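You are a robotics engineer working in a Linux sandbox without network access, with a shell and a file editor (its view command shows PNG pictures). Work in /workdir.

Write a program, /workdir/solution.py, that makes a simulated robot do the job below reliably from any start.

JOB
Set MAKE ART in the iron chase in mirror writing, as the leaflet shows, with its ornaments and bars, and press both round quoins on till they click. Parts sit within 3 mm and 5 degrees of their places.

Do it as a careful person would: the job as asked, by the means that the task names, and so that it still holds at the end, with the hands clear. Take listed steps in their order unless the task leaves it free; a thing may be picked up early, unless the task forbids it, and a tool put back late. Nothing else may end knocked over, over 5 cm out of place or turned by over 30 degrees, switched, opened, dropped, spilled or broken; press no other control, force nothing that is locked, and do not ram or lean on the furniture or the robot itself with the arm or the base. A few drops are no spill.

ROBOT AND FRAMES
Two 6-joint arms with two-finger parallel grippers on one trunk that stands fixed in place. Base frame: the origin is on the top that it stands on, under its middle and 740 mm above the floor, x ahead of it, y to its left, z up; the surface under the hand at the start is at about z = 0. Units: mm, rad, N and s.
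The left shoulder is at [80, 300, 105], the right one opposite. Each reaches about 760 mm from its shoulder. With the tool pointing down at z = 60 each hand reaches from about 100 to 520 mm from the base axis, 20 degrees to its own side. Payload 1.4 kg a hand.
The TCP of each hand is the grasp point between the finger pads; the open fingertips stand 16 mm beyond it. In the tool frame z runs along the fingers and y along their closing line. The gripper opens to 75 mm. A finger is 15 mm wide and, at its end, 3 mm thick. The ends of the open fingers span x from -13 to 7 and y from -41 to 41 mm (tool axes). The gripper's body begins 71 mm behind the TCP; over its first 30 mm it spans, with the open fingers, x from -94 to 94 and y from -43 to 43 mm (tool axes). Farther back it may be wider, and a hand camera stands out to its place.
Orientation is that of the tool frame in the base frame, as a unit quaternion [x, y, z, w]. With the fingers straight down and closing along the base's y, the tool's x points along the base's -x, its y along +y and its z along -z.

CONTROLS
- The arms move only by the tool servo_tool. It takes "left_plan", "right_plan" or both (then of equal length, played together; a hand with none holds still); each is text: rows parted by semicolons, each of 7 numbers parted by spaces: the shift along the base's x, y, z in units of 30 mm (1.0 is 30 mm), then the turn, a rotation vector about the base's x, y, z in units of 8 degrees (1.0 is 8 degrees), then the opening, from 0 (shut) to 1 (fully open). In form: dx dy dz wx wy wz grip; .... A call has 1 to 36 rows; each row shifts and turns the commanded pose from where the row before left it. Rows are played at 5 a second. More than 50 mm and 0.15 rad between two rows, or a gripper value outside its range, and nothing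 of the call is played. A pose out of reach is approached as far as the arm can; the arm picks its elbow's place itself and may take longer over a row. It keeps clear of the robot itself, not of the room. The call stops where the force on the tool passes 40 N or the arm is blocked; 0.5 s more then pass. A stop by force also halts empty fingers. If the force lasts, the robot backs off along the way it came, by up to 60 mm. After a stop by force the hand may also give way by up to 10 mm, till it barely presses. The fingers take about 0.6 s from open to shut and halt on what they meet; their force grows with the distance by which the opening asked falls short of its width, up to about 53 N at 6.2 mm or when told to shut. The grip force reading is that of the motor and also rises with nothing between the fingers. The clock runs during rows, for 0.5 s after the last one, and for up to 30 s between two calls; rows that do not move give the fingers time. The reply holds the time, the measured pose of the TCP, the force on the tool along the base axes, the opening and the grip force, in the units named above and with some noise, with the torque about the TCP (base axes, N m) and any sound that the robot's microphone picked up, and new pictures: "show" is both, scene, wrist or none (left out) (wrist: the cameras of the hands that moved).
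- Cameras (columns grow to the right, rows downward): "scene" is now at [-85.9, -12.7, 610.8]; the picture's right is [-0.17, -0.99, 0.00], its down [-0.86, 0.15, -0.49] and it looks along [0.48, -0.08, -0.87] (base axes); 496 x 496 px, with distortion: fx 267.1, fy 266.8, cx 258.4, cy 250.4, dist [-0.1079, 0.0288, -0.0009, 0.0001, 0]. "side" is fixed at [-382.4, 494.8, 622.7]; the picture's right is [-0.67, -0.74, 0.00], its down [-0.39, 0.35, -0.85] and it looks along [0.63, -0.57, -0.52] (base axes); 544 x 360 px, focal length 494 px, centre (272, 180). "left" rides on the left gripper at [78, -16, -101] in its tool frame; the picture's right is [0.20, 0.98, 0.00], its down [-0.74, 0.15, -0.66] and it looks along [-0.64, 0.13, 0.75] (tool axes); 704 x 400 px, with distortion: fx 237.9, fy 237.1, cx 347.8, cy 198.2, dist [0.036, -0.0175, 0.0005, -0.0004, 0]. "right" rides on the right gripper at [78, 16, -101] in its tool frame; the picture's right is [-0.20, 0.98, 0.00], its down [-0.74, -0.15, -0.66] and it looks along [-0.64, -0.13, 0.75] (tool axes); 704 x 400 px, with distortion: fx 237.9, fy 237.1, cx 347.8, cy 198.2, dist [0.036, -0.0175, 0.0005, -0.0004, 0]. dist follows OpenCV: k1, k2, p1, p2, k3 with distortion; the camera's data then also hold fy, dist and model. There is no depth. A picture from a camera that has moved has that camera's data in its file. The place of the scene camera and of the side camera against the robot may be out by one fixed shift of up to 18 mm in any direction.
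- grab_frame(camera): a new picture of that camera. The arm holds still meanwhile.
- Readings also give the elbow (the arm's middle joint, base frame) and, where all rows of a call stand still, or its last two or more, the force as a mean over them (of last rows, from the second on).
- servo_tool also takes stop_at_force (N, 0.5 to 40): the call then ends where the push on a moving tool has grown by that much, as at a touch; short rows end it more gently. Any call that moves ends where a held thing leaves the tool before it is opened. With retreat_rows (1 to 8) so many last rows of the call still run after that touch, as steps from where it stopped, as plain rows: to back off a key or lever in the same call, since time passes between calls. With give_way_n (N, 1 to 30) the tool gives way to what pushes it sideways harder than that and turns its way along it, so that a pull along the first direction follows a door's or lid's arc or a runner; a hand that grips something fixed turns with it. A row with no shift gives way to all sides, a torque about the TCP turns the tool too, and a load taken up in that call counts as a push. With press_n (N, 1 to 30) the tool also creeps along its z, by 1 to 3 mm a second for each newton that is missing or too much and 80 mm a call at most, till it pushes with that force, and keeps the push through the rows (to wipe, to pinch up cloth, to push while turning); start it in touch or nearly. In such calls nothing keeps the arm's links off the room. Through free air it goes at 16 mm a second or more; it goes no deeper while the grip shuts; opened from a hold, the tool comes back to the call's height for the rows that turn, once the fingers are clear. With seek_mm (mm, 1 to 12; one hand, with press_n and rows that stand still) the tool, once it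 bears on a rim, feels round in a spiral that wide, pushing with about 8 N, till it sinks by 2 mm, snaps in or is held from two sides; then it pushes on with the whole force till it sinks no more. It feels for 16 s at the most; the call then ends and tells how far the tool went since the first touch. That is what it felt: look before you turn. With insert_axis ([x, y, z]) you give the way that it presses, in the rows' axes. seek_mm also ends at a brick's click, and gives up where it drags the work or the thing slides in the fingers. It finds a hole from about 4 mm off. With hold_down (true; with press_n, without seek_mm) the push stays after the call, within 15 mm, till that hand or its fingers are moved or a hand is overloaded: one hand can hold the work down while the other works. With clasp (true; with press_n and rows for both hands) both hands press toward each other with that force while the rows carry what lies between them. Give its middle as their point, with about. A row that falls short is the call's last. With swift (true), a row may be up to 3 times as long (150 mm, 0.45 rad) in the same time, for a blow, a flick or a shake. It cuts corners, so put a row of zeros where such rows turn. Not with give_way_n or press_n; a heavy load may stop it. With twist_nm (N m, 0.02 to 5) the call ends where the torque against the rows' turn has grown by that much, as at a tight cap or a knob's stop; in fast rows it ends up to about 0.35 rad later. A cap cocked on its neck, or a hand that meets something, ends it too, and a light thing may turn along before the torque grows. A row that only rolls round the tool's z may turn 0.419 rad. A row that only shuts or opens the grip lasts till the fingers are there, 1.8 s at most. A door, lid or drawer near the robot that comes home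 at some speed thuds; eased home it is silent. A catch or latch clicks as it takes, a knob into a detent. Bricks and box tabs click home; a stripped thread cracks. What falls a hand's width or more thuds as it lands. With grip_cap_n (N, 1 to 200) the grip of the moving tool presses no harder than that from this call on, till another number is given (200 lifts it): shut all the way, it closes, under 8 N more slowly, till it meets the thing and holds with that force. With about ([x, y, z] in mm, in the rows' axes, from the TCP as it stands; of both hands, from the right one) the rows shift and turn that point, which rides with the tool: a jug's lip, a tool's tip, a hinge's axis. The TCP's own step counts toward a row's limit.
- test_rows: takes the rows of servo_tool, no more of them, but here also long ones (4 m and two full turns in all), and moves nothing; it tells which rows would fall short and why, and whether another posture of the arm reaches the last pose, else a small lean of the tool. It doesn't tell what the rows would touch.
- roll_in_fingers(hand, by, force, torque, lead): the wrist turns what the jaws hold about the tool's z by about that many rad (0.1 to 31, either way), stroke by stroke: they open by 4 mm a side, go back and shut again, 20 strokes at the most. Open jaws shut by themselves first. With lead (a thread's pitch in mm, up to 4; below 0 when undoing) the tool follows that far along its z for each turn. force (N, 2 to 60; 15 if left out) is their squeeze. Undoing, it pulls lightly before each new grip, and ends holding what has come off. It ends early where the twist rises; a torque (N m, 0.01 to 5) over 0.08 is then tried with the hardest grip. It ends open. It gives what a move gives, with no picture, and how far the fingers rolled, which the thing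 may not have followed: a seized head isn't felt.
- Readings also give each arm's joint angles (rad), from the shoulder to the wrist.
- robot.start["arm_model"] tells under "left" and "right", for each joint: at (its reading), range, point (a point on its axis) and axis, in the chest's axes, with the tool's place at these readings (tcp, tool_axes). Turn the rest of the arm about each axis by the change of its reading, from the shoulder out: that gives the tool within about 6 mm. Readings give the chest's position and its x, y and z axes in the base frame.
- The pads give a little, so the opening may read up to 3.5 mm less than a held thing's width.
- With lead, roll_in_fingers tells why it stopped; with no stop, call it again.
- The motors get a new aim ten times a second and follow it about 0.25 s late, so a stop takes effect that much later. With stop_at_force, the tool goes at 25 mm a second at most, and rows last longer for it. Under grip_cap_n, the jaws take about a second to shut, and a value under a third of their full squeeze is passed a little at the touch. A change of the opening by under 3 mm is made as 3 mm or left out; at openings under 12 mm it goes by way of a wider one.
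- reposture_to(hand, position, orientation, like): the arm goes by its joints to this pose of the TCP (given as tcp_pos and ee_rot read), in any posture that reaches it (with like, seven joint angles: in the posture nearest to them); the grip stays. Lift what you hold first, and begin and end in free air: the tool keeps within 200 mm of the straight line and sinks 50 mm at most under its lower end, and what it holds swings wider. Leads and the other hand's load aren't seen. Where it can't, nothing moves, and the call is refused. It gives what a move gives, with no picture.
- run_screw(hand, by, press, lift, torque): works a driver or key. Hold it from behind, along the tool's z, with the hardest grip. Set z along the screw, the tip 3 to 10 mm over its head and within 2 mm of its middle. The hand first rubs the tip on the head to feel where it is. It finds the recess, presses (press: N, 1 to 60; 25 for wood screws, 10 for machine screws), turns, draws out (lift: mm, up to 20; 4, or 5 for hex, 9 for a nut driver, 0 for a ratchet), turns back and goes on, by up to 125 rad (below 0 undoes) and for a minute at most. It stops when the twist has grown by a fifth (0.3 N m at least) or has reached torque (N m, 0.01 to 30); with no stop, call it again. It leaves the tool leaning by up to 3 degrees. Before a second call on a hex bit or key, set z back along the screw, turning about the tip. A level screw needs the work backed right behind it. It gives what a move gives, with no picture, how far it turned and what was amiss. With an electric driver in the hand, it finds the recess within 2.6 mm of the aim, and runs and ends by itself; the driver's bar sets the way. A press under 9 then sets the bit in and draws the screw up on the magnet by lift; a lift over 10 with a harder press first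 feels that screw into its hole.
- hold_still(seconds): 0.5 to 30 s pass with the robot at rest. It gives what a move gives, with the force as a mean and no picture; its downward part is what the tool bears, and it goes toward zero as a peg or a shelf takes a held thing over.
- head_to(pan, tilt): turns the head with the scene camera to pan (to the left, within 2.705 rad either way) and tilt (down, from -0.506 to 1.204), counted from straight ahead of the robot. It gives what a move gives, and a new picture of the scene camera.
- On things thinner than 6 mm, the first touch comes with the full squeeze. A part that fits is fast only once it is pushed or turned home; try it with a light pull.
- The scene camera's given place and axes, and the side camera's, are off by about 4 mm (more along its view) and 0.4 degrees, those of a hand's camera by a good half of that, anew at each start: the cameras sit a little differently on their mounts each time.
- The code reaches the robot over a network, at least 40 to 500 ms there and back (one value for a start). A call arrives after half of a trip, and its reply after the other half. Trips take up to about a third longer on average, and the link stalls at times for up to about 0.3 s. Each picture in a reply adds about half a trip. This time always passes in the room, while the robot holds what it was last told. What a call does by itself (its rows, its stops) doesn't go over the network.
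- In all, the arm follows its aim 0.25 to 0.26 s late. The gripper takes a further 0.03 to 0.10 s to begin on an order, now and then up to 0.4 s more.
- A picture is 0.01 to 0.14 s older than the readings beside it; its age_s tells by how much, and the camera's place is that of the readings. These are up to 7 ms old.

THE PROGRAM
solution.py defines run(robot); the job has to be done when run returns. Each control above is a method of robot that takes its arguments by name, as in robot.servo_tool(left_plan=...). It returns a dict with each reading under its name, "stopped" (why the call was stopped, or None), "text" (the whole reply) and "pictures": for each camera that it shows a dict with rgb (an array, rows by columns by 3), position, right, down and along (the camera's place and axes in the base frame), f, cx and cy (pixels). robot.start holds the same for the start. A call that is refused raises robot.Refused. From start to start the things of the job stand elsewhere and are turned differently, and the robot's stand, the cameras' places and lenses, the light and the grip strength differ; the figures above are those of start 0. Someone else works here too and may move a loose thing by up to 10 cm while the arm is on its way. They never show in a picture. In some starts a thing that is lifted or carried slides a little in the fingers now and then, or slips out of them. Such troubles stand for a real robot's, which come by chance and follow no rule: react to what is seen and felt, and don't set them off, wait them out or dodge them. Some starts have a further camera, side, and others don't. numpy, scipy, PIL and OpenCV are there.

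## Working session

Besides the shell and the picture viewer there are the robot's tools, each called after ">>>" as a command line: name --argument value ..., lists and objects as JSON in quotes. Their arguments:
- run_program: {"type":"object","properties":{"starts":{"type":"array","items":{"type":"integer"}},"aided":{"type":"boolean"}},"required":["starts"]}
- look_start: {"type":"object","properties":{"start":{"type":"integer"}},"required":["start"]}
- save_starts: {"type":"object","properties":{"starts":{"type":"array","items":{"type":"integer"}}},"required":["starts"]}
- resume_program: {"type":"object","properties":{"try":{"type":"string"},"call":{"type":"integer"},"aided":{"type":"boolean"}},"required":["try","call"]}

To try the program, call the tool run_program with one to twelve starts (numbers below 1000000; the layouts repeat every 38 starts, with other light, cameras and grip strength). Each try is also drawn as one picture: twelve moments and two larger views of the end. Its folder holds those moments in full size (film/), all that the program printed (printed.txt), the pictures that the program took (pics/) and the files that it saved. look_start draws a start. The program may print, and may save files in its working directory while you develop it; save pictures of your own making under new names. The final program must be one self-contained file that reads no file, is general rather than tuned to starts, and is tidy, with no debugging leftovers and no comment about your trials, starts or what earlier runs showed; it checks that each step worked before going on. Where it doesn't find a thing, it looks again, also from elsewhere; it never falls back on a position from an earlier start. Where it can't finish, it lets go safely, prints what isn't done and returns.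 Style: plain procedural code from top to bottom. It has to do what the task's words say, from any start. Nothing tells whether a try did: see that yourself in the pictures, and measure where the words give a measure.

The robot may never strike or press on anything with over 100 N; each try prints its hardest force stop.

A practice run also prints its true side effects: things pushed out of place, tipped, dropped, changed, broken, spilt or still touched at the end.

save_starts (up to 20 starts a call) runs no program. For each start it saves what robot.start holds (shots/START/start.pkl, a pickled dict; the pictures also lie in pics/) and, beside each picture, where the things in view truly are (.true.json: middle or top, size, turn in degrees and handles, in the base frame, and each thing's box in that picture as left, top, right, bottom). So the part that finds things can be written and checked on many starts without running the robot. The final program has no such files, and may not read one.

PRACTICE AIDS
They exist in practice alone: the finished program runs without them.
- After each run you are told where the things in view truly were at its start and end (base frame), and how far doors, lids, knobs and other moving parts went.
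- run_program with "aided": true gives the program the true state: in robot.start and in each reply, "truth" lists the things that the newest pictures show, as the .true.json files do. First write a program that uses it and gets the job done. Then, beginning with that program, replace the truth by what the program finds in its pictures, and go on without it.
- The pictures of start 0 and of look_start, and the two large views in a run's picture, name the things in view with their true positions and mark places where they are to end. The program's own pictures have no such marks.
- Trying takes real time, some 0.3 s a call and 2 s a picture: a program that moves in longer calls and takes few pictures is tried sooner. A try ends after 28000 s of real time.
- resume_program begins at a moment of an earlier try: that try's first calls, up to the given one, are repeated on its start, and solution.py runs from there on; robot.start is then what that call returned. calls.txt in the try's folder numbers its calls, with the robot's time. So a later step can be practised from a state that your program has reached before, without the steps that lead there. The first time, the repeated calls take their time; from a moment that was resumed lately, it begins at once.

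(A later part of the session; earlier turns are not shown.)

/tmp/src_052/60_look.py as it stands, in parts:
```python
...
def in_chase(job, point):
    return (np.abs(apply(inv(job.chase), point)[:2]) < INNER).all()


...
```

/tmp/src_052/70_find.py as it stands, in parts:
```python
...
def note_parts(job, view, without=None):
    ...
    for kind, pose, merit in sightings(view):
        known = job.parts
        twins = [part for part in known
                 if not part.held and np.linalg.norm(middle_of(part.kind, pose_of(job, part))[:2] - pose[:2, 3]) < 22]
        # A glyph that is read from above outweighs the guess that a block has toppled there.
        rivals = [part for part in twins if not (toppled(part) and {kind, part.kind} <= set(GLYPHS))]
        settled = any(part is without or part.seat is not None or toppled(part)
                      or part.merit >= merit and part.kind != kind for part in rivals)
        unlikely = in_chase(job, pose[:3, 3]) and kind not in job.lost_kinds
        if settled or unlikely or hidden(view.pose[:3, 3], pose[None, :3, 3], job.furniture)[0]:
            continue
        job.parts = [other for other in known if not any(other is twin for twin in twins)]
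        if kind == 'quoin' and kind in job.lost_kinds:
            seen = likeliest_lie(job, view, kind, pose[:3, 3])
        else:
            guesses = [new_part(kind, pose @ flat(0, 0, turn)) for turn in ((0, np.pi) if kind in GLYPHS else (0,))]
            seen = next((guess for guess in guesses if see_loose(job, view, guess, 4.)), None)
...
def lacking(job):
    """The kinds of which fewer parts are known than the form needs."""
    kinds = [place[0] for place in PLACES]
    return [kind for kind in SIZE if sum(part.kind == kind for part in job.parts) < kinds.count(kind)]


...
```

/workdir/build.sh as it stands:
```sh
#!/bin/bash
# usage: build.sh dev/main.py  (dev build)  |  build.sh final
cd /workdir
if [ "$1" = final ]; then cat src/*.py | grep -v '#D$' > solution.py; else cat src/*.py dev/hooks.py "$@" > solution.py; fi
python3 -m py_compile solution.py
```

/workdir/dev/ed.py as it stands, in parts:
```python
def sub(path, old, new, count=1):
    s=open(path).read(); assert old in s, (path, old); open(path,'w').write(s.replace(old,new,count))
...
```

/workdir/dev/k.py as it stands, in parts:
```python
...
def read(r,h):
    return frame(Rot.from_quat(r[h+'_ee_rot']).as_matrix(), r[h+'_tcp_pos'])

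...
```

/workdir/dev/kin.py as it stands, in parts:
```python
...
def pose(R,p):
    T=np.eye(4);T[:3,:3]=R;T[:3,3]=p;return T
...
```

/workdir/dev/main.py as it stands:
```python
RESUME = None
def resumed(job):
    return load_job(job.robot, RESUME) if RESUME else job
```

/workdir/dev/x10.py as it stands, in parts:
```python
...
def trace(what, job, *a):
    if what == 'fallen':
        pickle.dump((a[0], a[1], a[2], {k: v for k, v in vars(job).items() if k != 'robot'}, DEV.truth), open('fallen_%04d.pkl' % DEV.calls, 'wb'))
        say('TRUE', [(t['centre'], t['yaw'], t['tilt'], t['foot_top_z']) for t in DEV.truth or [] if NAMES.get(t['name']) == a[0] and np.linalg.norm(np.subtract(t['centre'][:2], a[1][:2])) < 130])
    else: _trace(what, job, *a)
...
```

```bash
cd /workdir && python3 - <<'E'
exec(open('dev/ed.py').read())
sub('src/70_find.py',"unlikely = in_chase(job, pose[:3, 3]) and kind not in job.lost_kinds","unlikely = in_chase(job, pose[:3, 3]) and kind not in job.lost_kinds.intersection(lacking(job))")
E
python3 - <<'E'
import re,glob,collections
import numpy as np
for f in sorted(glob.glob('/workdir/runs/052_*/trace.txt')):
    L=open(f).read().split('\n')
    pecks=[];n=0
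    for l in L:
        if '] peck' in l: n+=1
        if 'STATE' in l or 'SETBACK' in l:
            if n: pecks.append(n)
            n=0
    held=[re.findall(r'-?\d+\.?\d*',l.split('held off')[1])[-1] for l in L if 'held off' in l and 'bar' in l]
    print(f[-14:-10],pecks,held)
E
grep -v -E "send|travel|TEXT|settle|fit |reads|bore|look" runs/052_start3016/trace.txt | sed -n '/gauge/,$p' | cut -c1-140 | head -70
```

```text
3013 [1, 1] ['1.15', '2.38', '1.35']
3014 [] ['0.53']
3015 [1, 1] ['1.41', '2.03', '1.38']
3016 [12, 1, 1] ['1.71', '1.01', '1.78']
3017 [1, 1] ['0.83', '-0.35', '2.41']
3018 [] ['1.85', '3.56']
3019 [1, 1] ['1.78', '3.73', '-0.4']
3020 [1, 1] ['1.5', '0.9', '2.18']
3021 [1, 2] ['-0.58', '2.27', '2.46']
3023 [1, 1] ['1.67', '3.21', '2.46']
3024 [1, 1] ['0.5', '1.5', '2.46']
[1205 1837s] gauge -1.51 [ 0.03 -0.44 -1.07] [ 0.86 -0.18 -1.51]
[1210 1841s] peck [0. 0.] [0. 0.]
[1238 1864s] held off quoin [ 1.18 -0.16 13.44]
[1239 1865s] held off quoin [ 1.08 -0.15 13.64]
[1239 1865s] quoin 8 [ 1.08 -0.15 13.64]
[1241 1867s] peck [0. 0.] [ 0.54 -0.08]
[1265 1886s] held off quoin [ 0.81  0.23 13.93]
[1266 1886s] held off quoin [ 0.77  0.25 14.08]
[1266 1886s] quoin 8 [ 0.77  0.25 14.08]
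[1268 1888s] peck [-0.9  0. ] [0.92 0.05]
[1286 1903s] held off quoin [-0.54  0.04 13.72]
[1287 1904s] held off quoin [-5.18  0.08 12.6 ]
[1287 1904s] quoin 8 [-5.18  0.08 12.6 ]
[1289 1906s] peck [0.9 0. ] [0.92 0.05]
[1306 1920s] held off quoin [ 0.47 -0.35 13.85]
[1307 1921s] held off quoin [ 0.4  -0.4  13.98]
[1307 1921s] quoin 8 [ 0.4  -0.4  13.98]
[1309 1923s] peck [0.  1.3] [ 0.67 -0.15]
[1323 1934s] held off quoin [-7.27  1.23 10.94]
[1326 1937s] held off quoin [-7.3   1.24 11.  ]
[1326 1937s] quoin 8 [-7.3   1.24 11.  ]
[1328 1939s] peck [ 0.  -1.3] [ 0.67 -0.15]
[1346 1954s] held off quoin [ 0.72 -0.75 13.62]
[1347 1955s] held off quoin [ 0.82 -0.78 13.51]
[1347 1955s] quoin 8 [ 0.82 -0.78 13.51]
[1349 1956s] peck [0. 0.] [1.08 0.11]
[1363 1968s] held off quoin [-1.47 -0.73  7.79]
[1366 1971s] held off quoin [-1.43 -0.74  7.49]
[1366 1971s] quoin 8 [-1.43 -0.74  7.49]
[1369 1976s] held off quoin [-1.43 -0.72  7.57]
[1369 1976s] quoin 26 [-1.43 -0.72  7.57]
[1371 1978s] peck [-1.6  0. ] [ 0.37 -0.25]
[1385 1989s] held off quoin [-2.02  0.36 13.46]
[1386 1990s] held off quoin [-1.94  0.43 13.43]
[1386 1990s] quoin 8 [-1.94  0.43 13.43]
[1388 1992s] peck [1.4 0. ] [ 0.19 -0.04]
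[1400 2002s] held off quoin [ 1.57  0.   14.01]
[1401 2003s] held off quoin [ 1.61 -0.01 13.96]
[1401 2003s] quoin 8 [ 1.61 -0.01 13.96]
[1403 2005s] peck [-1.   1.8] [ 0.3  -0.05]
[1417 2016s] held off quoin [-0.96  1.91 13.64]
[1418 2017s] held off quoin [-0.82  1.95 13.5 ]
[1418 2017s] quoin 8 [-0.82  1.95 13.5 ]
[1420 2019s] peck [-1.  -1.8] [0.39 0.03]
[1436 2032s] held off quoin [-0.17 -1.14 13.54]
[1437 2033s] held off quoin [-0.03 -1.14 13.41]
[1437 2033s] quoin 8 [-0.03 -1.14 13.41]
[1439 2035s] peck [0. 0.] [0.87 0.36]
[1453 2046s] held off quoin [-0.61  0.14 13.83]
[1454 2047s] held off quoin [-0.53  0.14 13.69]
[1454 2047s] quoin 8 [-0.53  0.14 13.69]
[1456 2049s] SETBACK the quoin does not go onto its pin
[1462 2057s] lie quoin (3.141592653589793, 0, 0) 0.8125 0
[1462 2057s] lie quoin (1.5707963267948966, 0, 0) 0.90906984 0
[1462 2057s] lie quoin (1.5707963267948966, 0, 0) 0.90906984 0
[1462 2057s] lie quoin (1.5707963267948966, 0, 0) 0.90906984 0
[1462 2057s] lie quoin (1.5707963267948966, 0, 0) 0.90906984 0
[1462 2057s] lie quoin (1.5707963267948966, 0, 0) 0.90906984 0
[1462 2057s] lie quoin (1.5707963267948966, 0, 0) 0.90906984 0
[1462 2057s] lie quoin (1.5707963267948966, 0, 0) 0.90906984 0
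[1462 2057s] lie quoin (1.5707963267948966, 0, 0) 0.90906984 0
[1462 2057s] lie quoin (1.5707963267948966, 0, 0) 0.90906984 0
[1462 2057s] lie quoin (1.5707963267948966, 0, 0) 0.90906984 0
[1462 2057s] lie quoin (1.5707963267948966, 0, 0) 0.90906984 0
[1462 2057s] lie quoin (1.5707963267948966, 0, 0) 0.90906984 0
[1462 2057s] lie quoin (0, 0, 0) 0.8125 0
[1469 2066s] SETBACK the quoin was laid aside and has to be read anew
[1476 2074s] lie quoin (3.141592653589793, 0, 0) 0.8483521 0
[1476 2074s] lie quoin (1.5707963267948966, 0, 0) 0.88323975 0
[1476 2074s] lie quoin (1.5707963267948966, 0, 0) 0.88323975 0
```

```bash
cd /workdir && ./build.sh dev/main.py dev/x10.py && awk 'length>120' src/*.py | grep -v '#D$'
```

```text
(no output)
```

>>> run_program --starts '[3025,3026,3027,3028,3029,3030,3031,3032,3033,3034,3035,3018]' --aided true

```text
start 3025: the program ran to its end; ended at 1819 s after 1037 calls; force stops 0; side effects: none; picture: runs/054_start3025/film.png
truly, at the start (base frame, mm): iron chase middle [329.0, -153.0, 8.0], turned -87.0 degrees; letter m block middle [257.0, 10.0, 12.0], turned -38.0 degrees; letter a block middle [493.0, 42.0, 12.0], turned 39.0 degrees; letter k block middle [155.0, -23.0, 12.0], turned -27.0 degrees; letter e block middle [385.0, 27.0, 12.0], turned 121.0 degrees; diamond ornament block middle [267.0, 98.0, 12.0], turned 138.0 degrees; letter a block middle [305.0, 183.0, 12.0], turned -95.0 degrees; letter r block middle [105.0, 94.0, 12.0], turned 151.0 degrees; letter t block middle [437.0, 267.0, 12.0], turned -81.0 degrees; tree ornament block middle [453.0, 116.0, 12.0], turned 58.0 degrees; long spacing bar middle [175.0, -368.0, 7.0], turned -73.0 degrees; long spacing bar middle [416.0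, -466.0, 7.0], turned 28.0 degrees; side bar middle [361.0, -333.0, 7.0], turned -29.0 degrees; round quoin middle [201.0, -184.0, 10.0], turned -94.0 degrees; round quoin middle [497.0, -134.0, 10.0], turned -10.0 degrees; leaflet middle [641.0, -242.0, 133.0], turned -94.0 degrees
truly, at the end (base frame, mm): iron chase middle [329.0, -153.0, 8.0], turned -87.0 degrees; letter m block middle [381.0, -220.0, 17.0], turned -87.0 degrees; letter a block middle [325.0, -206.0, 17.0], turned -87.0 degrees; letter k block middle [378.0, -149.0, 17.0], turned -87.0 degrees; letter e block middle [377.0, -119.0, 17.0], turned -87.0 degrees; diamond ornament block middle [326.0, -233.0, 17.0], turned 93.0 degrees; letter a block middle [380.0, -183.0, 17.0], turned -87.0 degrees; letter r block middle [323.0, -173.0, 17.0], turned -87.0 degrees; letter t block middle [322.0, -142.0, 17.0], turned -87.0 degrees; tree ornament block middle [320.0, -117.0, 17.0], turned -87.0 degrees; long spacing bar middle [351.0, -173.0, 12.0], turned 93.0 degrees; long spacing bar middle [295.0, -175.0, 12.0], turned 93.0 degrees; side bar middle [341.0, -98.0, 12.0], turned -178.0 degrees; round quoin middle [340.0, -77.0, 15.0], turned -179.0 degrees; round quoin middle [274.0, -176.0, 15.0], turned 77.0 degrees; leaflet middle [641.0, -242.0, 133.0], turned -94.0 degrees
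Trying again: lost sight of the K
Trying again: the A was let go
Trying again: the A was laid aside and has to be read anew
Trying again: the R was let go
Trying again: the R was laid aside and has to be read anew
Trying again: the R was turned over and has to be read anew
Trying again: the side bar was let go
Trying again: the side bar was laid aside and has to be read anew
Trying again: the quoin was let go
Trying again: the quoin was laid aside and has to be read anew
The form is set and both quoins have clicked.

start 3026: the program ran to its end; ended at 2415 s after 1232 calls; force stops 0; side effects: none; picture: runs/054_start3026/film.png
truly, at the start (base frame, mm): iron chase middle [295.0, -111.0, 8.0], turned -99.0 degrees; letter m block middle [472.0, 214.0, 12.0], turned -161.0 degrees; letter a block middle [466.0, -81.0, 12.0], turned 2.0 degrees; letter k block middle [108.0, 140.0, 12.0], turned -1.0 degrees; letter e block middle [386.0, 55.0, 12.0], turned 110.0 degrees; diamond ornament block middle [206.0, 235.0, 12.0], turned -113.0 degrees; letter a block middle [223.0, 134.0, 12.0], turned -118.0 degrees; letter r block middle [471.0, 133.0, 12.0], turned 105.0 degrees; letter t block middle [95.0, -140.0, 12.0], turned 137.0 degrees; tree ornament block middle [272.0, 45.0, 12.0], turned 94.0 degrees; long spacing bar middle [170.0, -311.0, 7.0], turned -106.0 degrees; long spacing bar middle [457.0, -269.0, 7.0], turned -81.0 degrees; side bar middle [333.0, -418.0, 7.0], turned 29.0 degrees; round quoin middle [455.0, -459.0, 10.0], turned 113.0 degrees; round quoin middle [294.0, -323.0, 10.0], turned 75.0 degrees; ink tin middle [684.0, 320.0, 28.0], turned 0.0 degrees
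truly, at the end (base frame, mm): iron chase middle [295.0, -111.0, 8.0], turned -99.0 degrees; letter m block middle [332.0, -187.0, 17.0], turned -99.0 degrees; letter a block middle [280.0, -161.0, 17.0], turned -99.0 degrees; letter k block middle [344.0, -117.0, 17.0], turned -99.0 degrees; letter e block middle [348.0, -87.0, 17.0], turned -99.0 degrees; diamond ornament block middle [275.0, -188.0, 17.0], turned 81.0 degrees; letter a block middle [338.0, -150.0, 17.0], turned -99.0 degrees; letter r block middle [285.0, -129.0, 17.0], turned -99.0 degrees; letter t block middle [290.0, -98.0, 17.0], turned -99.0 degrees; tree ornament block middle [294.0, -74.0, 17.0], turned -99.0 degrees; long spacing bar middle [257.0, -125.0, 12.0], turned -99.0 degrees; long spacing bar middle [312.0, -135.0, 12.0], turned -99.0 degrees; side bar middle [318.0, -59.0, 12.0], turned 170.0 degrees; round quoin middle [321.0, -39.0, 15.0], turned -154.0 degrees; round quoin middle [236.0, -122.0, 15.0], turned -156.0 degrees
Trying again: the A was let go
Trying again: the A was laid aside and has to be read anew
Trying again: the T was let go
Trying again: the T was laid aside and has to be read anew
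Trying again: the T was turned over and has to be read anew
Trying again: the side bar was let go
Trying again: the side bar was laid aside and has to be read anew
Trying again: the quoin was let go
Trying again: the quoin was laid aside and has to be read anew
Trying again: the quoin was turned over and has to be read anew
The form is set and both quoins have clicked.

start 3027: the program ran to its end; ended at 1790 s after 1047 calls; force stops 0; side effects: none; picture: runs/054_start3027/film.png
truly, at the start (base frame, mm): iron chase middle [299.0, 10.0, 8.0], turned -90.0 degrees; letter m block middle [169.0, 238.0, 12.0], turned -165.0 degrees; letter a block middle [280.0, 416.0, 12.0], turned -43.0 degrees; letter k block middle [281.0, 252.0, 12.0], turned 156.0 degrees; letter e block middle [162.0, 86.0, 12.0], turned 92.0 degrees; diamond ornament block middle [260.0, 346.0, 12.0], turned 12.0 degrees; letter a block middle [378.0, 176.0, 12.0], turned -42.0 degrees; letter r block middle [408.0, 298.0, 12.0], turned 100.0 degrees; letter t block middle [189.0, 423.0, 12.0], turned -142.0 degrees; tree ornament block middle [451.0, 20.0, 12.0], turned -99.0 degrees; long spacing bar middle [162.0, -175.0, 7.0], turned 130.0 degrees; long spacing bar middle [269.0, -219.0, 7.0], turned -89.0 degrees; side bar middle [328.0, -272.0, 7.0], turned -57.0 degrees; round quoin middle [404.0, -194.0, 10.0], turned 105.0 degrees; round quoin middle [479.0, -273.0, 10.0], turned -129.0 degrees; ink tin middle [649.0, 370.0, 28.0], turned 0.0 degrees
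truly, at the end (base frame, mm): iron chase middle [299.0, 10.0, 8.0], turned -90.0 degrees; letter m block middle [348.0, -59.0, 17.0], turned -90.0 degrees; letter a block middle [348.0, -22.0, 17.0], turned -90.0 degrees; letter k block middle [348.0, 12.0, 17.0], turned -90.0 degrees; letter e block middle [348.0, 42.0, 17.0], turned -90.0 degrees; diamond ornament block middle [292.0, -69.0, 17.0], turned -90.0 degrees; letter a block middle [292.0, -42.0, 17.0], turned -90.0 degrees; letter r block middle [292.0, -9.0, 17.0], turned -90.0 degrees; letter t block middle [292.0, 22.0, 17.0], turned -90.0 degrees; tree ornament block middle [292.0, 47.0, 17.0], turned -90.0 degrees; long spacing bar middle [320.0, -11.0, 12.0], turned -90.0 degrees; long spacing bar middle [264.0, -10.0, 12.0], turned 90.0 degrees; side bar middle [314.0, 65.0, 12.0], turned -1.0 degrees; round quoin middle [313.0, 85.0, 15.0], turned 92.0 degrees; round quoin middle [242.0, -10.0, 15.0], turned 34.0 degrees; ink tin middle [634.0, 470.0, 28.0], turned 0.0 degrees
Trying again: the E was let go
Trying again: the E was laid aside and has to be read anew
Trying again: the long bar was let go
Trying again: the long bar was laid aside and has to be read anew
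Trying again: the T was let go
Trying again: the T was laid aside and has to be read anew
Trying again: the quoin was let go
Trying again: the quoin was laid aside and has to be read anew
The form is set and both quoins have clicked.

start 3028: the program ran to its end; ended at 2324 s after 1191 calls; force stops 0; side effects: none; picture: runs/054_start3028/film.png
truly, at the start (base frame, mm): iron chase middle [349.0, -40.0, 8.0], turned -90.0 degrees; letter m block middle [486.0, -157.0, 12.0], turned -140.0 degrees; letter a block middle [372.0, 306.0, 12.0], turned -52.0 degrees; letter k block middle [249.0, 183.0, 12.0], turned -101.0 degrees; letter e block middle [312.0, 400.0, 12.0], turned -143.0 degrees; diamond ornament block middle [111.0, 172.0, 12.0], turned 179.0 degrees; letter a block middle [405.0, 206.0, 12.0], turned -80.0 degrees; letter r block middle [247.0, 98.0, 12.0], turned 83.0 degrees; letter t block middle [147.0, -13.0, 12.0], turned -4.0 degrees; tree ornament block middle [500.0, 313.0, 12.0], turned 11.0 degrees; long spacing bar middle [337.0, -426.0, 7.0], turned -18.0 degrees; long spacing bar middle [163.0, -82.0, 7.0], turned 161.0 degrees; side bar middle [287.0, -275.0, 7.0], turned 122.0 degrees; round quoin middle [495.0, -284.0, 10.0], turned -58.0 degrees; round quoin middle [270.0, -183.0, 10.0], turned 55.0 degrees; ink tin middle [699.0, 320.0, 28.0], turned 0.0 degrees
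truly, at the end (base frame, mm): iron chase middle [349.0, -40.0, 8.0], turned -90.0 degrees; letter m block middle [398.0, -109.0, 17.0], turned -90.0 degrees; letter a block middle [398.0, -72.0, 17.0], turned -90.0 degrees; letter k block middle [398.0, -38.0, 17.0], turned -90.0 degrees; letter e block middle [398.0, -8.0, 17.0], turned -90.0 degrees; diamond ornament block middle [342.0, -119.0, 17.0], turned 90.0 degrees; letter a block middle [342.0, -92.0, 17.0], turned -90.0 degrees; letter r block middle [342.0, -59.0, 17.0], turned -90.0 degrees; letter t block middle [342.0, -28.0, 17.0], turned -90.0 degrees; tree ornament block middle [342.0, -3.0, 17.0], turned -90.0 degrees; long spacing bar middle [314.0, -61.0, 12.0], turned 90.0 degrees; long spacing bar middle [370.0, -61.0, 12.0], turned 90.0 degrees; side bar middle [363.0, 14.0, 12.0], turned 180.0 degrees; round quoin middle [292.0, -60.0, 15.0], turned 57.0 degrees; round quoin middle [363.0, 35.0, 15.0], turned 53.0 degrees
Trying again: lost sight of the M
Trying again: the K was let go
Trying again: the K was laid aside and has to be read anew
Trying again: the K was turned over and has to be read anew
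Trying again: the long bar was let go
Trying again: the long bar was laid aside and has to be read anew
Trying again: the tree was let go
Trying again: the tree was laid aside and has to be read anew
Trying again: the tree was turned over and has to be read anew
Trying again: the quoin was let go
Trying again: the quoin slipped out of the fingers
Trying again: the quoin was turned over and has to be read anew
Trying again: the quoin lies the other way round
Trying again: the quoin was turned over and has to be read anew
Trying again: the quoin slipped out of the fingers
The form is set and both quoins have clicked.

start 3029: the program ran to its end; ended at 1764 s after 977 calls; force stops 0; side effects: none; picture: runs/054_start3029/film.png
truly, at the start (base frame, mm): iron chase middle [267.0, -120.0, 8.0], turned -3.0 degrees; letter m block middle [386.0, 74.0, 12.0], turned -106.0 degrees; letter a block middle [475.0, -55.0, 12.0], turned 44.0 degrees; letter k block middle [370.0, 204.0, 12.0], turned 147.0 degrees; letter e block middle [464.0, 253.0, 12.0], turned -163.0 degrees; diamond ornament block middle [101.0, 68.0, 12.0], turned 20.0 degrees; letter a block middle [303.0, 125.0, 12.0], turned -58.0 degrees; letter r block middle [117.0, -50.0, 12.0], turned -134.0 degrees; letter t block middle [507.0, 176.0, 12.0], turned -15.0 degrees; tree ornament block middle [180.0, 71.0, 12.0], turned -90.0 degrees; long spacing bar middle [223.0, -419.0, 7.0], turned 104.0 degrees; long spacing bar middle [322.0, -367.0, 7.0], turned -117.0 degrees; side bar middle [403.0, -275.0, 7.0], turned 5.0 degrees; round quoin middle [224.0, -265.0, 10.0], turned -17.0 degrees; round quoin middle [467.0, -419.0, 10.0], turned 154.0 degrees; ink tin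 middle [684.0, 320.0, 28.0], turned 0.0 degrees
truly, at the end (base frame, mm): iron chase middle [330.0, -67.0, 8.0], turned -4.0 degrees; letter m block middle [401.0, -22.0, 17.0], turned -4.0 degrees; letter a block middle [381.0, -77.0, 17.0], turned -4.0 degrees; letter k block middle [331.0, -18.0, 17.0], turned -4.0 degrees; letter e block middle [300.0, -16.0, 17.0], turned -4.0 degrees; diamond ornament block middle [408.0, -79.0, 17.0], turned -4.0 degrees; letter a block middle [364.0, -20.0, 17.0], turned -4.0 degrees; letter r block middle [348.0, -75.0, 17.0], turned -4.0 degrees; letter t block middle [318.0, -73.0, 17.0], turned -4.0 degrees; tree ornament block middle [293.0, -72.0, 17.0], turned -3.0 degrees; long spacing bar middle [348.0, -103.0, 12.0], turned 176.0 degrees; long spacing bar middle [352.0, -47.0, 12.0], turned 176.0 degrees; side bar middle [276.0, -49.0, 12.0], turned 85.0 degrees; round quoin middle [255.0, -48.0, 15.0], turned 10.0 degrees; round quoin middle [347.0, -125.0, 15.0], turned -176.0 degrees
Trying again: the K was let go
Trying again: the K was laid aside and has to be read anew
Trying again: the T was let go
Trying again: the T was laid aside and has to be read anew
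Trying again: the side bar was let go
Trying again: the side bar was laid aside and has to be read anew
Trying again: the quoin was let go
Trying again: the quoin was laid aside and has to be read anew
The form is set and both quoins have clicked.

start 3030: the program ran to its end; ended at 1931 s after 1130 calls; force stops 0; side effects: none; picture: runs/054_start3030/film.png
truly, at the start (base frame, mm): iron chase middle [346.0, 14.0, 8.0], turned -175.0 degrees; letter m block middle [489.0, 280.0, 12.0], turned 74.0 degrees; letter a block middle [147.0, 292.0, 12.0], turned 124.0 degrees; letter k block middle [335.0, -123.0, 12.0], turned -143.0 degrees; letter e block middle [396.0, 205.0, 12.0], turned -20.0 degrees; diamond ornament block middle [79.0, 29.0, 12.0], turned -7.0 degrees; letter a block middle [293.0, 259.0, 12.0], turned -15.0 degrees; letter r block middle [184.0, 96.0, 12.0], turned -7.0 degrees; letter t block middle [342.0, 405.0, 12.0], turned -1.0 degrees; tree ornament block middle [294.0, 184.0, 12.0], turned 0.0 degrees; long spacing bar middle [167.0, -161.0, 7.0], turned -96.0 degrees; long spacing bar middle [408.0, -402.0, 7.0], turned 3.0 degrees; side bar middle [509.0, -247.0, 7.0], turned 147.0 degrees; round quoin middle [419.0, -207.0, 10.0], turned -177.0 degrees; round quoin middle [490.0, -33.0, 10.0], turned 126.0 degrees; ink tin middle [699.0, 320.0, 28.0], turned 0.0 degrees
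truly, at the end (base frame, mm): iron chase middle [346.0, 14.0, 8.0], turned -175.0 degrees; letter m block middle [282.0, -41.0, 17.0], turned -175.0 degrees; letter a block middle [293.0, 16.0, 17.0], turned -175.0 degrees; letter k block middle [352.0, -35.0, 17.0], turned -175.0 degrees; letter e block middle [383.0, -32.0, 17.0], turned -175.0 degrees; diamond ornament block middle [267.0, 14.0, 17.0], turned 5.0 degrees; letter a block middle [319.0, -38.0, 17.0], turned -175.0 degrees; letter r block middle [326.0, 19.0, 17.0], turned -175.0 degrees; letter t block middle [358.0, 22.0, 17.0], turned -175.0 degrees; tree ornament block middle [382.0, 24.0, 17.0], turned -175.0 degrees; long spacing bar middle [327.0, -9.0, 12.0], turned -175.0 degrees; long spacing bar middle [323.0, 47.0, 12.0], turned 5.0 degrees; side bar middle [402.0, 4.0, 12.0], turned -85.0 degrees; round quoin middle [422.0, 6.0, 15.0], turned 143.0 degrees; round quoin middle [321.0, 68.0, 15.0], turned -68.0 degrees
Trying again: lost sight of the M
Trying again: the A was let go
Trying again: the A was laid aside and has to be read anew
Trying again: the long bar was let go
Trying again: the long bar was laid aside and has to be read anew
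Trying again: the fingers met something beside the diamond
Trying again: the tree was let go
Trying again: the tree was laid aside and has to be read anew
Trying again: the quoin was let go
Trying again: the quoin was laid aside and has to be read anew
Trying again: the quoin was turned over and has to be read anew
Trying again: the quoin was turned over and has to be read anew
The form is set and both quoins have clicked.

start 3031: the program ran to its end; ended at 2093 s after 1383 calls; force stops 0; side effects: none; picture: runs/054_start3031/film.png
truly, at the start (base frame, mm): iron chase middle [305.0, -94.0, 8.0], turned -90.0 degrees; letter m block middle [79.0, -126.0, 12.0], turned -57.0 degrees; letter a block middle [372.0, 67.0, 12.0], turned 160.0 degrees; letter k block middle [129.0, -42.0, 12.0], turned -70.0 degrees; letter e block middle [153.0, 311.0, 12.0], turned -16.0 degrees; diamond ornament block middle [257.0, 78.0, 12.0], turned 173.0 degrees; letter a block middle [368.0, 184.0, 12.0], turned -75.0 degrees; letter r block middle [133.0, 168.0, 12.0], turned -86.0 degrees; letter t block middle [318.0, 325.0, 12.0], turned 75.0 degrees; tree ornament block middle [294.0, 221.0, 12.0], turned -31.0 degrees; long spacing bar middle [405.0, -225.0, 7.0], turned 5.0 degrees; long spacing bar middle [173.0, -339.0, 7.0], turned -76.0 degrees; side bar middle [362.0, -291.0, 7.0], turned -152.0 degrees; round quoin middle [163.0, -176.0, 10.0], turned -60.0 degrees; round quoin middle [310.0, -449.0, 10.0], turned 150.0 degrees; ink tin middle [634.0, 370.0, 28.0], turned 0.0 degrees
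truly, at the end (base frame, mm): iron chase middle [306.0, -94.0, 8.0], turned -90.0 degrees; letter m block middle [354.0, -163.0, 17.0], turned -90.0 degrees; letter a block middle [354.0, -126.0, 17.0], turned -90.0 degrees; letter k block middle [353.0, -92.0, 17.0], turned -90.0 degrees; letter e block middle [352.0, -61.0, 17.0], turned -90.0 degrees; diamond ornament block middle [298.0, -173.0, 17.0], turned 91.0 degrees; letter a block middle [298.0, -146.0, 17.0], turned -89.0 degrees; letter r block middle [297.0, -113.0, 17.0], turned -89.0 degrees; letter t block middle [295.0, -82.0, 17.0], turned -88.0 degrees; tree ornament block middle [295.0, -57.0, 17.0], turned -88.0 degrees; long spacing bar middle [325.0, -114.0, 12.0], turned 91.0 degrees; long spacing bar middle [268.0, -114.0, 12.0], turned 92.0 degrees; side bar middle [320.0, -39.0, 12.0], turned 1.0 degrees; round quoin middle [249.0, -115.0, 15.0], turned 170.0 degrees; round quoin middle [319.0, -19.0, 15.0], turned -56.0 degrees; ink tin middle [634.0, 370.0, 28.0], turned 0.0 degrees
Trying again: the A was let go
Trying again: the A was laid aside and has to be read anew
Trying again: the R was let go
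Trying again: the R was laid aside and has to be read anew
Trying again: the side bar was let go
Trying again: the side bar was laid aside and has to be read anew
Trying again: the quoin was let go
Trying again: the quoin slipped out of the fingers
Trying again: the quoin was laid aside and has to be read anew
Stopped: too many setbacks
Not done: the tree of place 10

start 3032: the program ran to its end; ended at 4105 s after 1775 calls; force stops 0; side effects: none; picture: runs/054_start3032/film.png
truly, at the start (base frame, mm): iron chase middle [367.0, 66.0, 8.0], turned -91.0 degrees; letter m block middle [346.0, 521.0, 12.0], turned 154.0 degrees; letter k block middle [193.0, 28.0, 12.0], turned -65.0 degrees; letter e block middle [487.0, 501.0, 12.0], turned 63.0 degrees; diamond ornament block middle [216.0, 123.0, 12.0], turned 169.0 degrees; letter a block middle [362.0, 336.0, 12.0], turned 102.0 degrees; letter r block middle [493.0, -17.0, 12.0], turned 131.0 degrees; letter t block middle [225.0, 203.0, 12.0], turned 27.0 degrees; tree ornament block middle [455.0, 311.0, 12.0], turned -141.0 degrees; long spacing bar middle [447.0, -105.0, 7.0], turned -26.0 degrees; long spacing bar middle [249.0, -95.0, 7.0], turned 94.0 degrees; side bar middle [407.0, -284.0, 7.0], turned 41.0 degrees; round quoin middle [345.0, -140.0, 10.0], turned -78.0 degrees; round quoin middle [422.0, -193.0, 10.0], turned 48.0 degrees; ink tin middle [699.0, 420.0, 28.0], turned 0.0 degrees; leaflet middle [639.0, -19.0, 133.0], turned -89.0 degrees
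truly, at the end (base frame, mm): 
Trying again: lost sight of the M
Trying again: the long bar was let go
Trying again: the diamond was let go
Trying again: the diamond was laid aside and has to be read anew
Trying again: the diamond lies the other way round
Trying again: the diamond was turned over and has to be read anew
Trying again: the tree was let go
Trying again: the tree was laid aside and has to be read anew
Trying again: the fingers met something beside the long bar
Trying again: found no way to take the long bar
Trying again: found no way to take the long bar
Trying again: found no way to take the long bar
Trying again: found no way to take the long bar
Trying again: found no way to take the long bar
Trying again: found no way to take the long bar
Trying again: found no way to take the long bar
Trying again: found no way to take the long bar
Trying again: found no way to take the long bar
Trying again: found no way to take the long bar
Trying again: found no way to take the long bar
Trying again: found no way to take the long bar
Trying again: found no way to take the long bar
Trying again: found no way to take the long bar
Trying again: found no way to take the long bar
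Trying again: found no way to take the long bar
Stopped: too many setbacks
Not done: the long bar of place 11
Not done: the side bar of place 12
Not done: the quoin of place 13
Not done: the quoin of place 14

start 3033: the program ran to its end; ended at 6703 s after 3570 calls; force stops 0; side effects: none; picture: runs/054_start3033/film.png
truly, at the start (base frame, mm): iron chase middle [377.0, -141.0, 8.0], turned 88.0 degrees; letter m block middle [182.0, 8.0, 12.0], turned -131.0 degrees; letter a block middle [212.0, 118.0, 12.0], turned -128.0 degrees; letter k block middle [487.0, 89.0, 12.0], turned -117.0 degrees; letter e block middle [249.0, 48.0, 12.0], turned -9.0 degrees; diamond ornament block middle [421.0, 74.0, 12.0], turned -176.0 degrees; letter a block middle [366.0, 211.0, 12.0], turned 113.0 degrees; letter r block middle [450.0, 178.0, 12.0], turned -43.0 degrees; letter t block middle [198.0, -167.0, 12.0], turned -171.0 degrees; tree ornament block middle [400.0, 273.0, 12.0], turned 86.0 degrees; long spacing bar middle [317.0, -348.0, 7.0], turned -166.0 degrees; long spacing bar middle [274.0, -466.0, 7.0], turned -12.0 degrees; side bar middle [466.0, -358.0, 7.0], turned -171.0 degrees; round quoin middle [258.0, -151.0, 10.0], turned -173.0 degrees; round quoin middle [508.0, -293.0, 10.0], turned 164.0 degrees; ink tin middle [684.0, 320.0, 28.0], turned 0.0 degrees
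truly, at the end (base frame, mm): iron chase middle [377.0, -140.0, 8.0], turned 88.0 degrees; letter m block middle [330.0, -70.0, 17.0], turned 88.0 degrees; letter a block middle [329.0, -107.0, 17.0], turned 88.0 degrees; letter k block middle [328.0, -141.0, 17.0], turned 88.0 degrees; letter e block middle [327.0, -172.0, 17.0], turned 88.0 degrees; diamond ornament block middle [386.0, -62.0, 17.0], turned -92.0 degrees; letter a block middle [385.0, -89.0, 17.0], turned 88.0 degrees; letter r block middle [384.0, -121.0, 17.0], turned 88.0 degrees; letter t block middle [370.0, -162.0, 28.0], turned 66.0 degrees; tree ornament block middle [400.0, 273.0, 12.0], turned 86.0 degrees; long spacing bar middle [317.0, -348.0, 7.0], turned -166.0 degrees; long spacing bar middle [356.0, -120.0, 12.0], turned 88.0 degrees; side bar middle [466.0, -358.0, 7.0], turned -171.0 degrees; round quoin middle [258.0, -151.0, 10.0], turned -173.0 degrees; round quoin middle [508.0, -293.0, 10.0], turned 164.0 degrees
Trying again: the long bar was let go
Trying again: the long bar was laid aside and has to be read anew
Trying again: the diamond was let go
Trying again: the diamond was laid aside and has to be read anew
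Trying again: the T was let go
Trying again: no T is to be seen
Trying again: found no way to take the T
Trying again: found no way to take the T
Trying again: no T is to be seen
Trying again: found no way to take the T
Trying again: found no way to take the T
Trying again: found no way to take the T
Trying again: found no way to take the T
Trying again: found no way to take the T
Trying again: found no way to take the T
Trying again: found no way to take the T
Trying again: lost sight of the T
Trying again: no T is to be seen
Trying again: found no way to take the T
Stopped: no T is to be seen
Not done: the T of place 9
Not done: the tree of place 10
Not done: the long bar of place 11
Not done: the side bar of place 12
Not done: the quoin of place 13
Not done: the quoin of place 14

start 3034: the program ran to its end; ended at 2159 s after 1136 calls; force stops 0; side effects: none; picture: runs/054_start3034/film.png
truly, at the start (base frame, mm): iron chase middle [338.0, 57.0, 8.0], turned -132.0 degrees; letter m block middle [529.0, 88.0, 12.0], turned 118.0 degrees; letter a block middle [418.0, 416.0, 12.0], turned 72.0 degrees; letter k block middle [477.0, 11.0, 12.0], turned 102.0 degrees; letter e block middle [628.0, 197.0, 12.0], turned 148.0 degrees; diamond ornament block middle [264.0, 181.0, 12.0], turned -62.0 degrees; letter a block middle [505.0, 257.0, 12.0], turned -61.0 degrees; letter r block middle [664.0, 271.0, 12.0], turned -179.0 degrees; letter t block middle [376.0, 507.0, 12.0], turned 122.0 degrees; tree ornament block middle [413.0, 214.0, 12.0], turned -37.0 degrees; long spacing bar middle [117.0, 71.0, 7.0], turned 44.0 degrees; long spacing bar middle [241.0, 274.0, 7.0], turned -110.0 degrees; side bar middle [168.0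, -179.0, 7.0], turned 75.0 degrees; round quoin middle [251.0, -82.0, 10.0], turned 86.0 degrees; round quoin middle [402.0, -75.0, 10.0], turned 92.0 degrees; leaflet middle [511.0, -175.0, 133.0], turned -131.0 degrees
truly, at the end (base frame, mm): iron chase middle [338.0, 57.0, 8.0], turned -132.0 degrees; letter m block middle [328.0, -27.0, 17.0], turned -132.0 degrees; letter a block middle [353.0, 1.0, 17.0], turned -132.0 degrees; letter k block middle [375.0, 26.0, 17.0], turned -132.0 degrees; letter e block middle [396.0, 48.0, 17.0], turned -132.0 degrees; diamond ornament block middle [280.0, 3.0, 17.0], turned -132.0 degrees; letter a block middle [298.0, 23.0, 17.0], turned -132.0 degrees; letter r block middle [320.0, 47.0, 17.0], turned -132.0 degrees; letter t block middle [341.0, 70.0, 17.0], turned -132.0 degrees; tree ornament block middle [357.0, 89.0, 17.0], turned -132.0 degrees; long spacing bar middle [298.0, 65.0, 12.0], turned 48.0 degrees; long spacing bar middle [340.0, 28.0, 12.0], turned -132.0 degrees; side bar middle [385.0, 88.0, 12.0], turned 137.0 degrees; round quoin middle [399.0, 104.0, 15.0], turned 120.0 degrees; round quoin middle [282.0, 80.0, 15.0], turned -158.0 degrees; leaflet middle [511.0, -175.0, 133.0], turned -131.0 degrees
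Trying again: the E was let go
Trying again: the E was laid aside and has to be read anew
Trying again: the E lies the other way round
Trying again: the E was turned over and has to be read anew
Trying again: the long bar was let go
Trying again: the long bar was laid aside and has to be read anew
Trying again: the tree was let go
Trying again: the tree was laid aside and has to be read anew
Trying again: the tree was turned over and has to be read anew
Trying again: the quoin was let go
Trying again: the quoin was laid aside and has to be read anew
The form is set and both quoins have clicked.

start 3035: the program ran to its end; ended at 2164 s after 1081 calls; force stops 0; side effects: none; picture: runs/054_start3035/film.png
truly, at the start (base frame, mm): iron chase middle [349.0, -140.0, 8.0], turned -90.0 degrees; letter m block middle [257.0, 2.0, 12.0], turned 84.0 degrees; letter a block middle [480.0, 131.0, 12.0], turned -97.0 degrees; letter k block middle [397.0, 245.0, 12.0], turned -37.0 degrees; letter e block middle [222.0, -181.0, 12.0], turned 6.0 degrees; diamond ornament block middle [255.0, 193.0, 12.0], turned 29.0 degrees; letter a block middle [409.0, 65.0, 12.0], turned -70.0 degrees; letter r block middle [485.0, -120.0, 12.0], turned 58.0 degrees; letter t block middle [342.0, 83.0, 12.0], turned 90.0 degrees; tree ornament block middle [264.0, 123.0, 12.0], turned -164.0 degrees; long spacing bar middle [123.0, -78.0, 7.0], turned 22.0 degrees; long spacing bar middle [388.0, -363.0, 7.0], turned 86.0 degrees; side bar middle [284.0, -463.0, 7.0], turned 41.0 degrees; round quoin middle [236.0, -253.0, 10.0], turned 91.0 degrees; round quoin middle [206.0, -360.0, 10.0], turned -146.0 degrees; leaflet middle [642.0, -195.0, 133.0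], turned -93.0 degrees
truly, at the end (base frame, mm): iron chase middle [349.0, -140.0, 8.0], turned -90.0 degrees; letter m block middle [398.0, -209.0, 17.0], turned -90.0 degrees; letter a block middle [342.0, -192.0, 17.0], turned -90.0 degrees; letter k block middle [398.0, -138.0, 17.0], turned -90.0 degrees; letter e block middle [398.0, -107.0, 17.0], turned -90.0 degrees; diamond ornament block middle [342.0, -219.0, 17.0], turned 90.0 degrees; letter a block middle [398.0, -172.0, 17.0], turned -90.0 degrees; letter r block middle [340.0, -159.0, 17.0], turned -90.0 degrees; letter t block middle [342.0, -128.0, 17.0], turned -90.0 degrees; tree ornament block middle [392.0, -331.0, 12.0], turned 1.0 degrees; long spacing bar middle [370.0, -160.0, 12.0], turned 90.0 degrees; long spacing bar middle [460.0, -230.0, 7.0], turned -108.0 degrees; side bar middle [281.0, -465.0, 7.0], turned 41.0 degrees; round quoin middle [236.0, -253.0, 10.0], turned 91.0 degrees; round quoin middle [206.0, -360.0, 10.0], turned -146.0 degrees
Trying again: the long bar was let go
Trying again: the diamond was let go
Trying again: the diamond was laid aside and has to be read anew
Trying again: the tree was let go
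Trying again: lost sight of the tree
Trying again: the tree was turned over and has to be read anew
Trying again: the tree was turned over and has to be read anew
Trying again: the tree was turned over and has to be read anew
Trying again: the fingers met something beside the tree
Trying again: the tree was turned over and has to be read anew
Trying again: the tree was turned over and has to be read anew
Trying again: the fingers met something beside the tree
Trying again: the fingers met something beside the tree
Trying again: the tree was turned over and has to be read anew
Trying again: the tree was turned over and has to be read anew
Trying again: the tree was turned over and has to be read anew
Trying again: the tree was turned over and has to be read anew
Trying again: the tree was turned over and has to be read anew
Trying again: the tree was turned over and has to be read anew
Trying again: the tree was turned over and has to be read anew
Trying again: the tree was turned over and has to be read anew
Trying again: the tree was turned over and has to be read anew
Trying again: the tree was turned over and has to be read anew
Trying again: the tree was turned over and has to be read anew
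Trying again: the tree was turned over and has to be read anew
Stopped: too many setbacks
Not done: the tree of place 10
Not done: the long bar of place 11
Not done: the side bar of place 12
Not done: the quoin of place 13
Not done: the quoin of place 14

start 3018: the program ran to its end; ended at 2194 s after 1024 calls; force stops 1, the hardest at 40 N; side effects: none; picture: runs/054_start3018/film.png
truly, at the start (base frame, mm): iron chase middle [356.0, -5.0, 8.0], turned 5.0 degrees; letter m block middle [160.0, -47.0, 12.0], turned 50.0 degrees; letter a block middle [347.0, 273.0, 12.0], turned 98.0 degrees; letter k block middle [221.0, 124.0, 12.0], turned -171.0 degrees; letter e block middle [502.0, 155.0, 12.0], turned 87.0 degrees; diamond ornament block middle [441.0, 314.0, 12.0], turned 175.0 degrees; letter a block middle [471.0, 252.0, 12.0], turned -161.0 degrees; letter r block middle [151.0, -124.0, 12.0], turned 79.0 degrees; letter t block middle [406.0, 179.0, 12.0], turned 172.0 degrees; tree ornament block middle [184.0, 61.0, 12.0], turned 175.0 degrees; long spacing bar middle [237.0, -295.0, 7.0], turned -83.0 degrees; long spacing bar middle [461.0, -234.0, 7.0], turned -162.0 degrees; side bar middle [496.0, -398.0, 7.0], turned 121.0 degrees; round quoin middle [322.0, -172.0, 10.0], turned -77.0 degrees; round quoin middle [484.0, -145.0, 10.0], turned 7.0 degrees; ink tin middle [699.0, 320.0, 28.0], turned 0.0 degrees
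truly, at the end (base frame, mm): iron chase middle [356.0, -5.0, 8.0], turned 5.0 degrees; letter m block middle [420.0, 50.0, 17.0], turned 5.0 degrees; letter a block middle [383.0, 46.0, 17.0], turned 5.0 degrees; letter k block middle [349.0, 43.0, 17.0], turned 5.0 degrees; letter e block middle [319.0, 40.0, 17.0], turned 5.0 degrees; diamond ornament block middle [435.0, -5.0, 17.0], turned -175.0 degrees; letter a block middle [408.0, -8.0, 17.0], turned 5.0 degrees; letter r block middle [376.0, -11.0, 17.0], turned 5.0 degrees; letter t block middle [345.0, -13.0, 17.0], turned 5.0 degrees; tree ornament block middle [320.0, -16.0, 17.0], turned 5.0 degrees; long spacing bar middle [380.0, -38.0, 12.0], turned -175.0 degrees; long spacing bar middle [374.0, 17.0, 12.0], turned -175.0 degrees; side bar middle [300.0, 4.0, 12.0], turned -86.0 degrees; round quoin middle [279.0, 2.0, 15.0], turned 43.0 degrees; round quoin middle [381.0, -60.0, 15.0], turned 78.0 degrees
Trying again: lost sight of the M
Trying again: the E was let go
Trying again: the E was laid aside and has to be read anew
Trying again: the E was turned over and has to be read anew
Trying again: the tree was let go
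Trying again: the tree was laid aside and has to be read anew
Trying again: the tree was turned over and has to be read anew
Trying again: the side bar was let go
Trying again: the side bar was laid aside and has to be read anew
Trying again: the quoin was let go
Trying again: the quoin was laid aside and has to be read anew
The form is set and both quoins have clicked.
```

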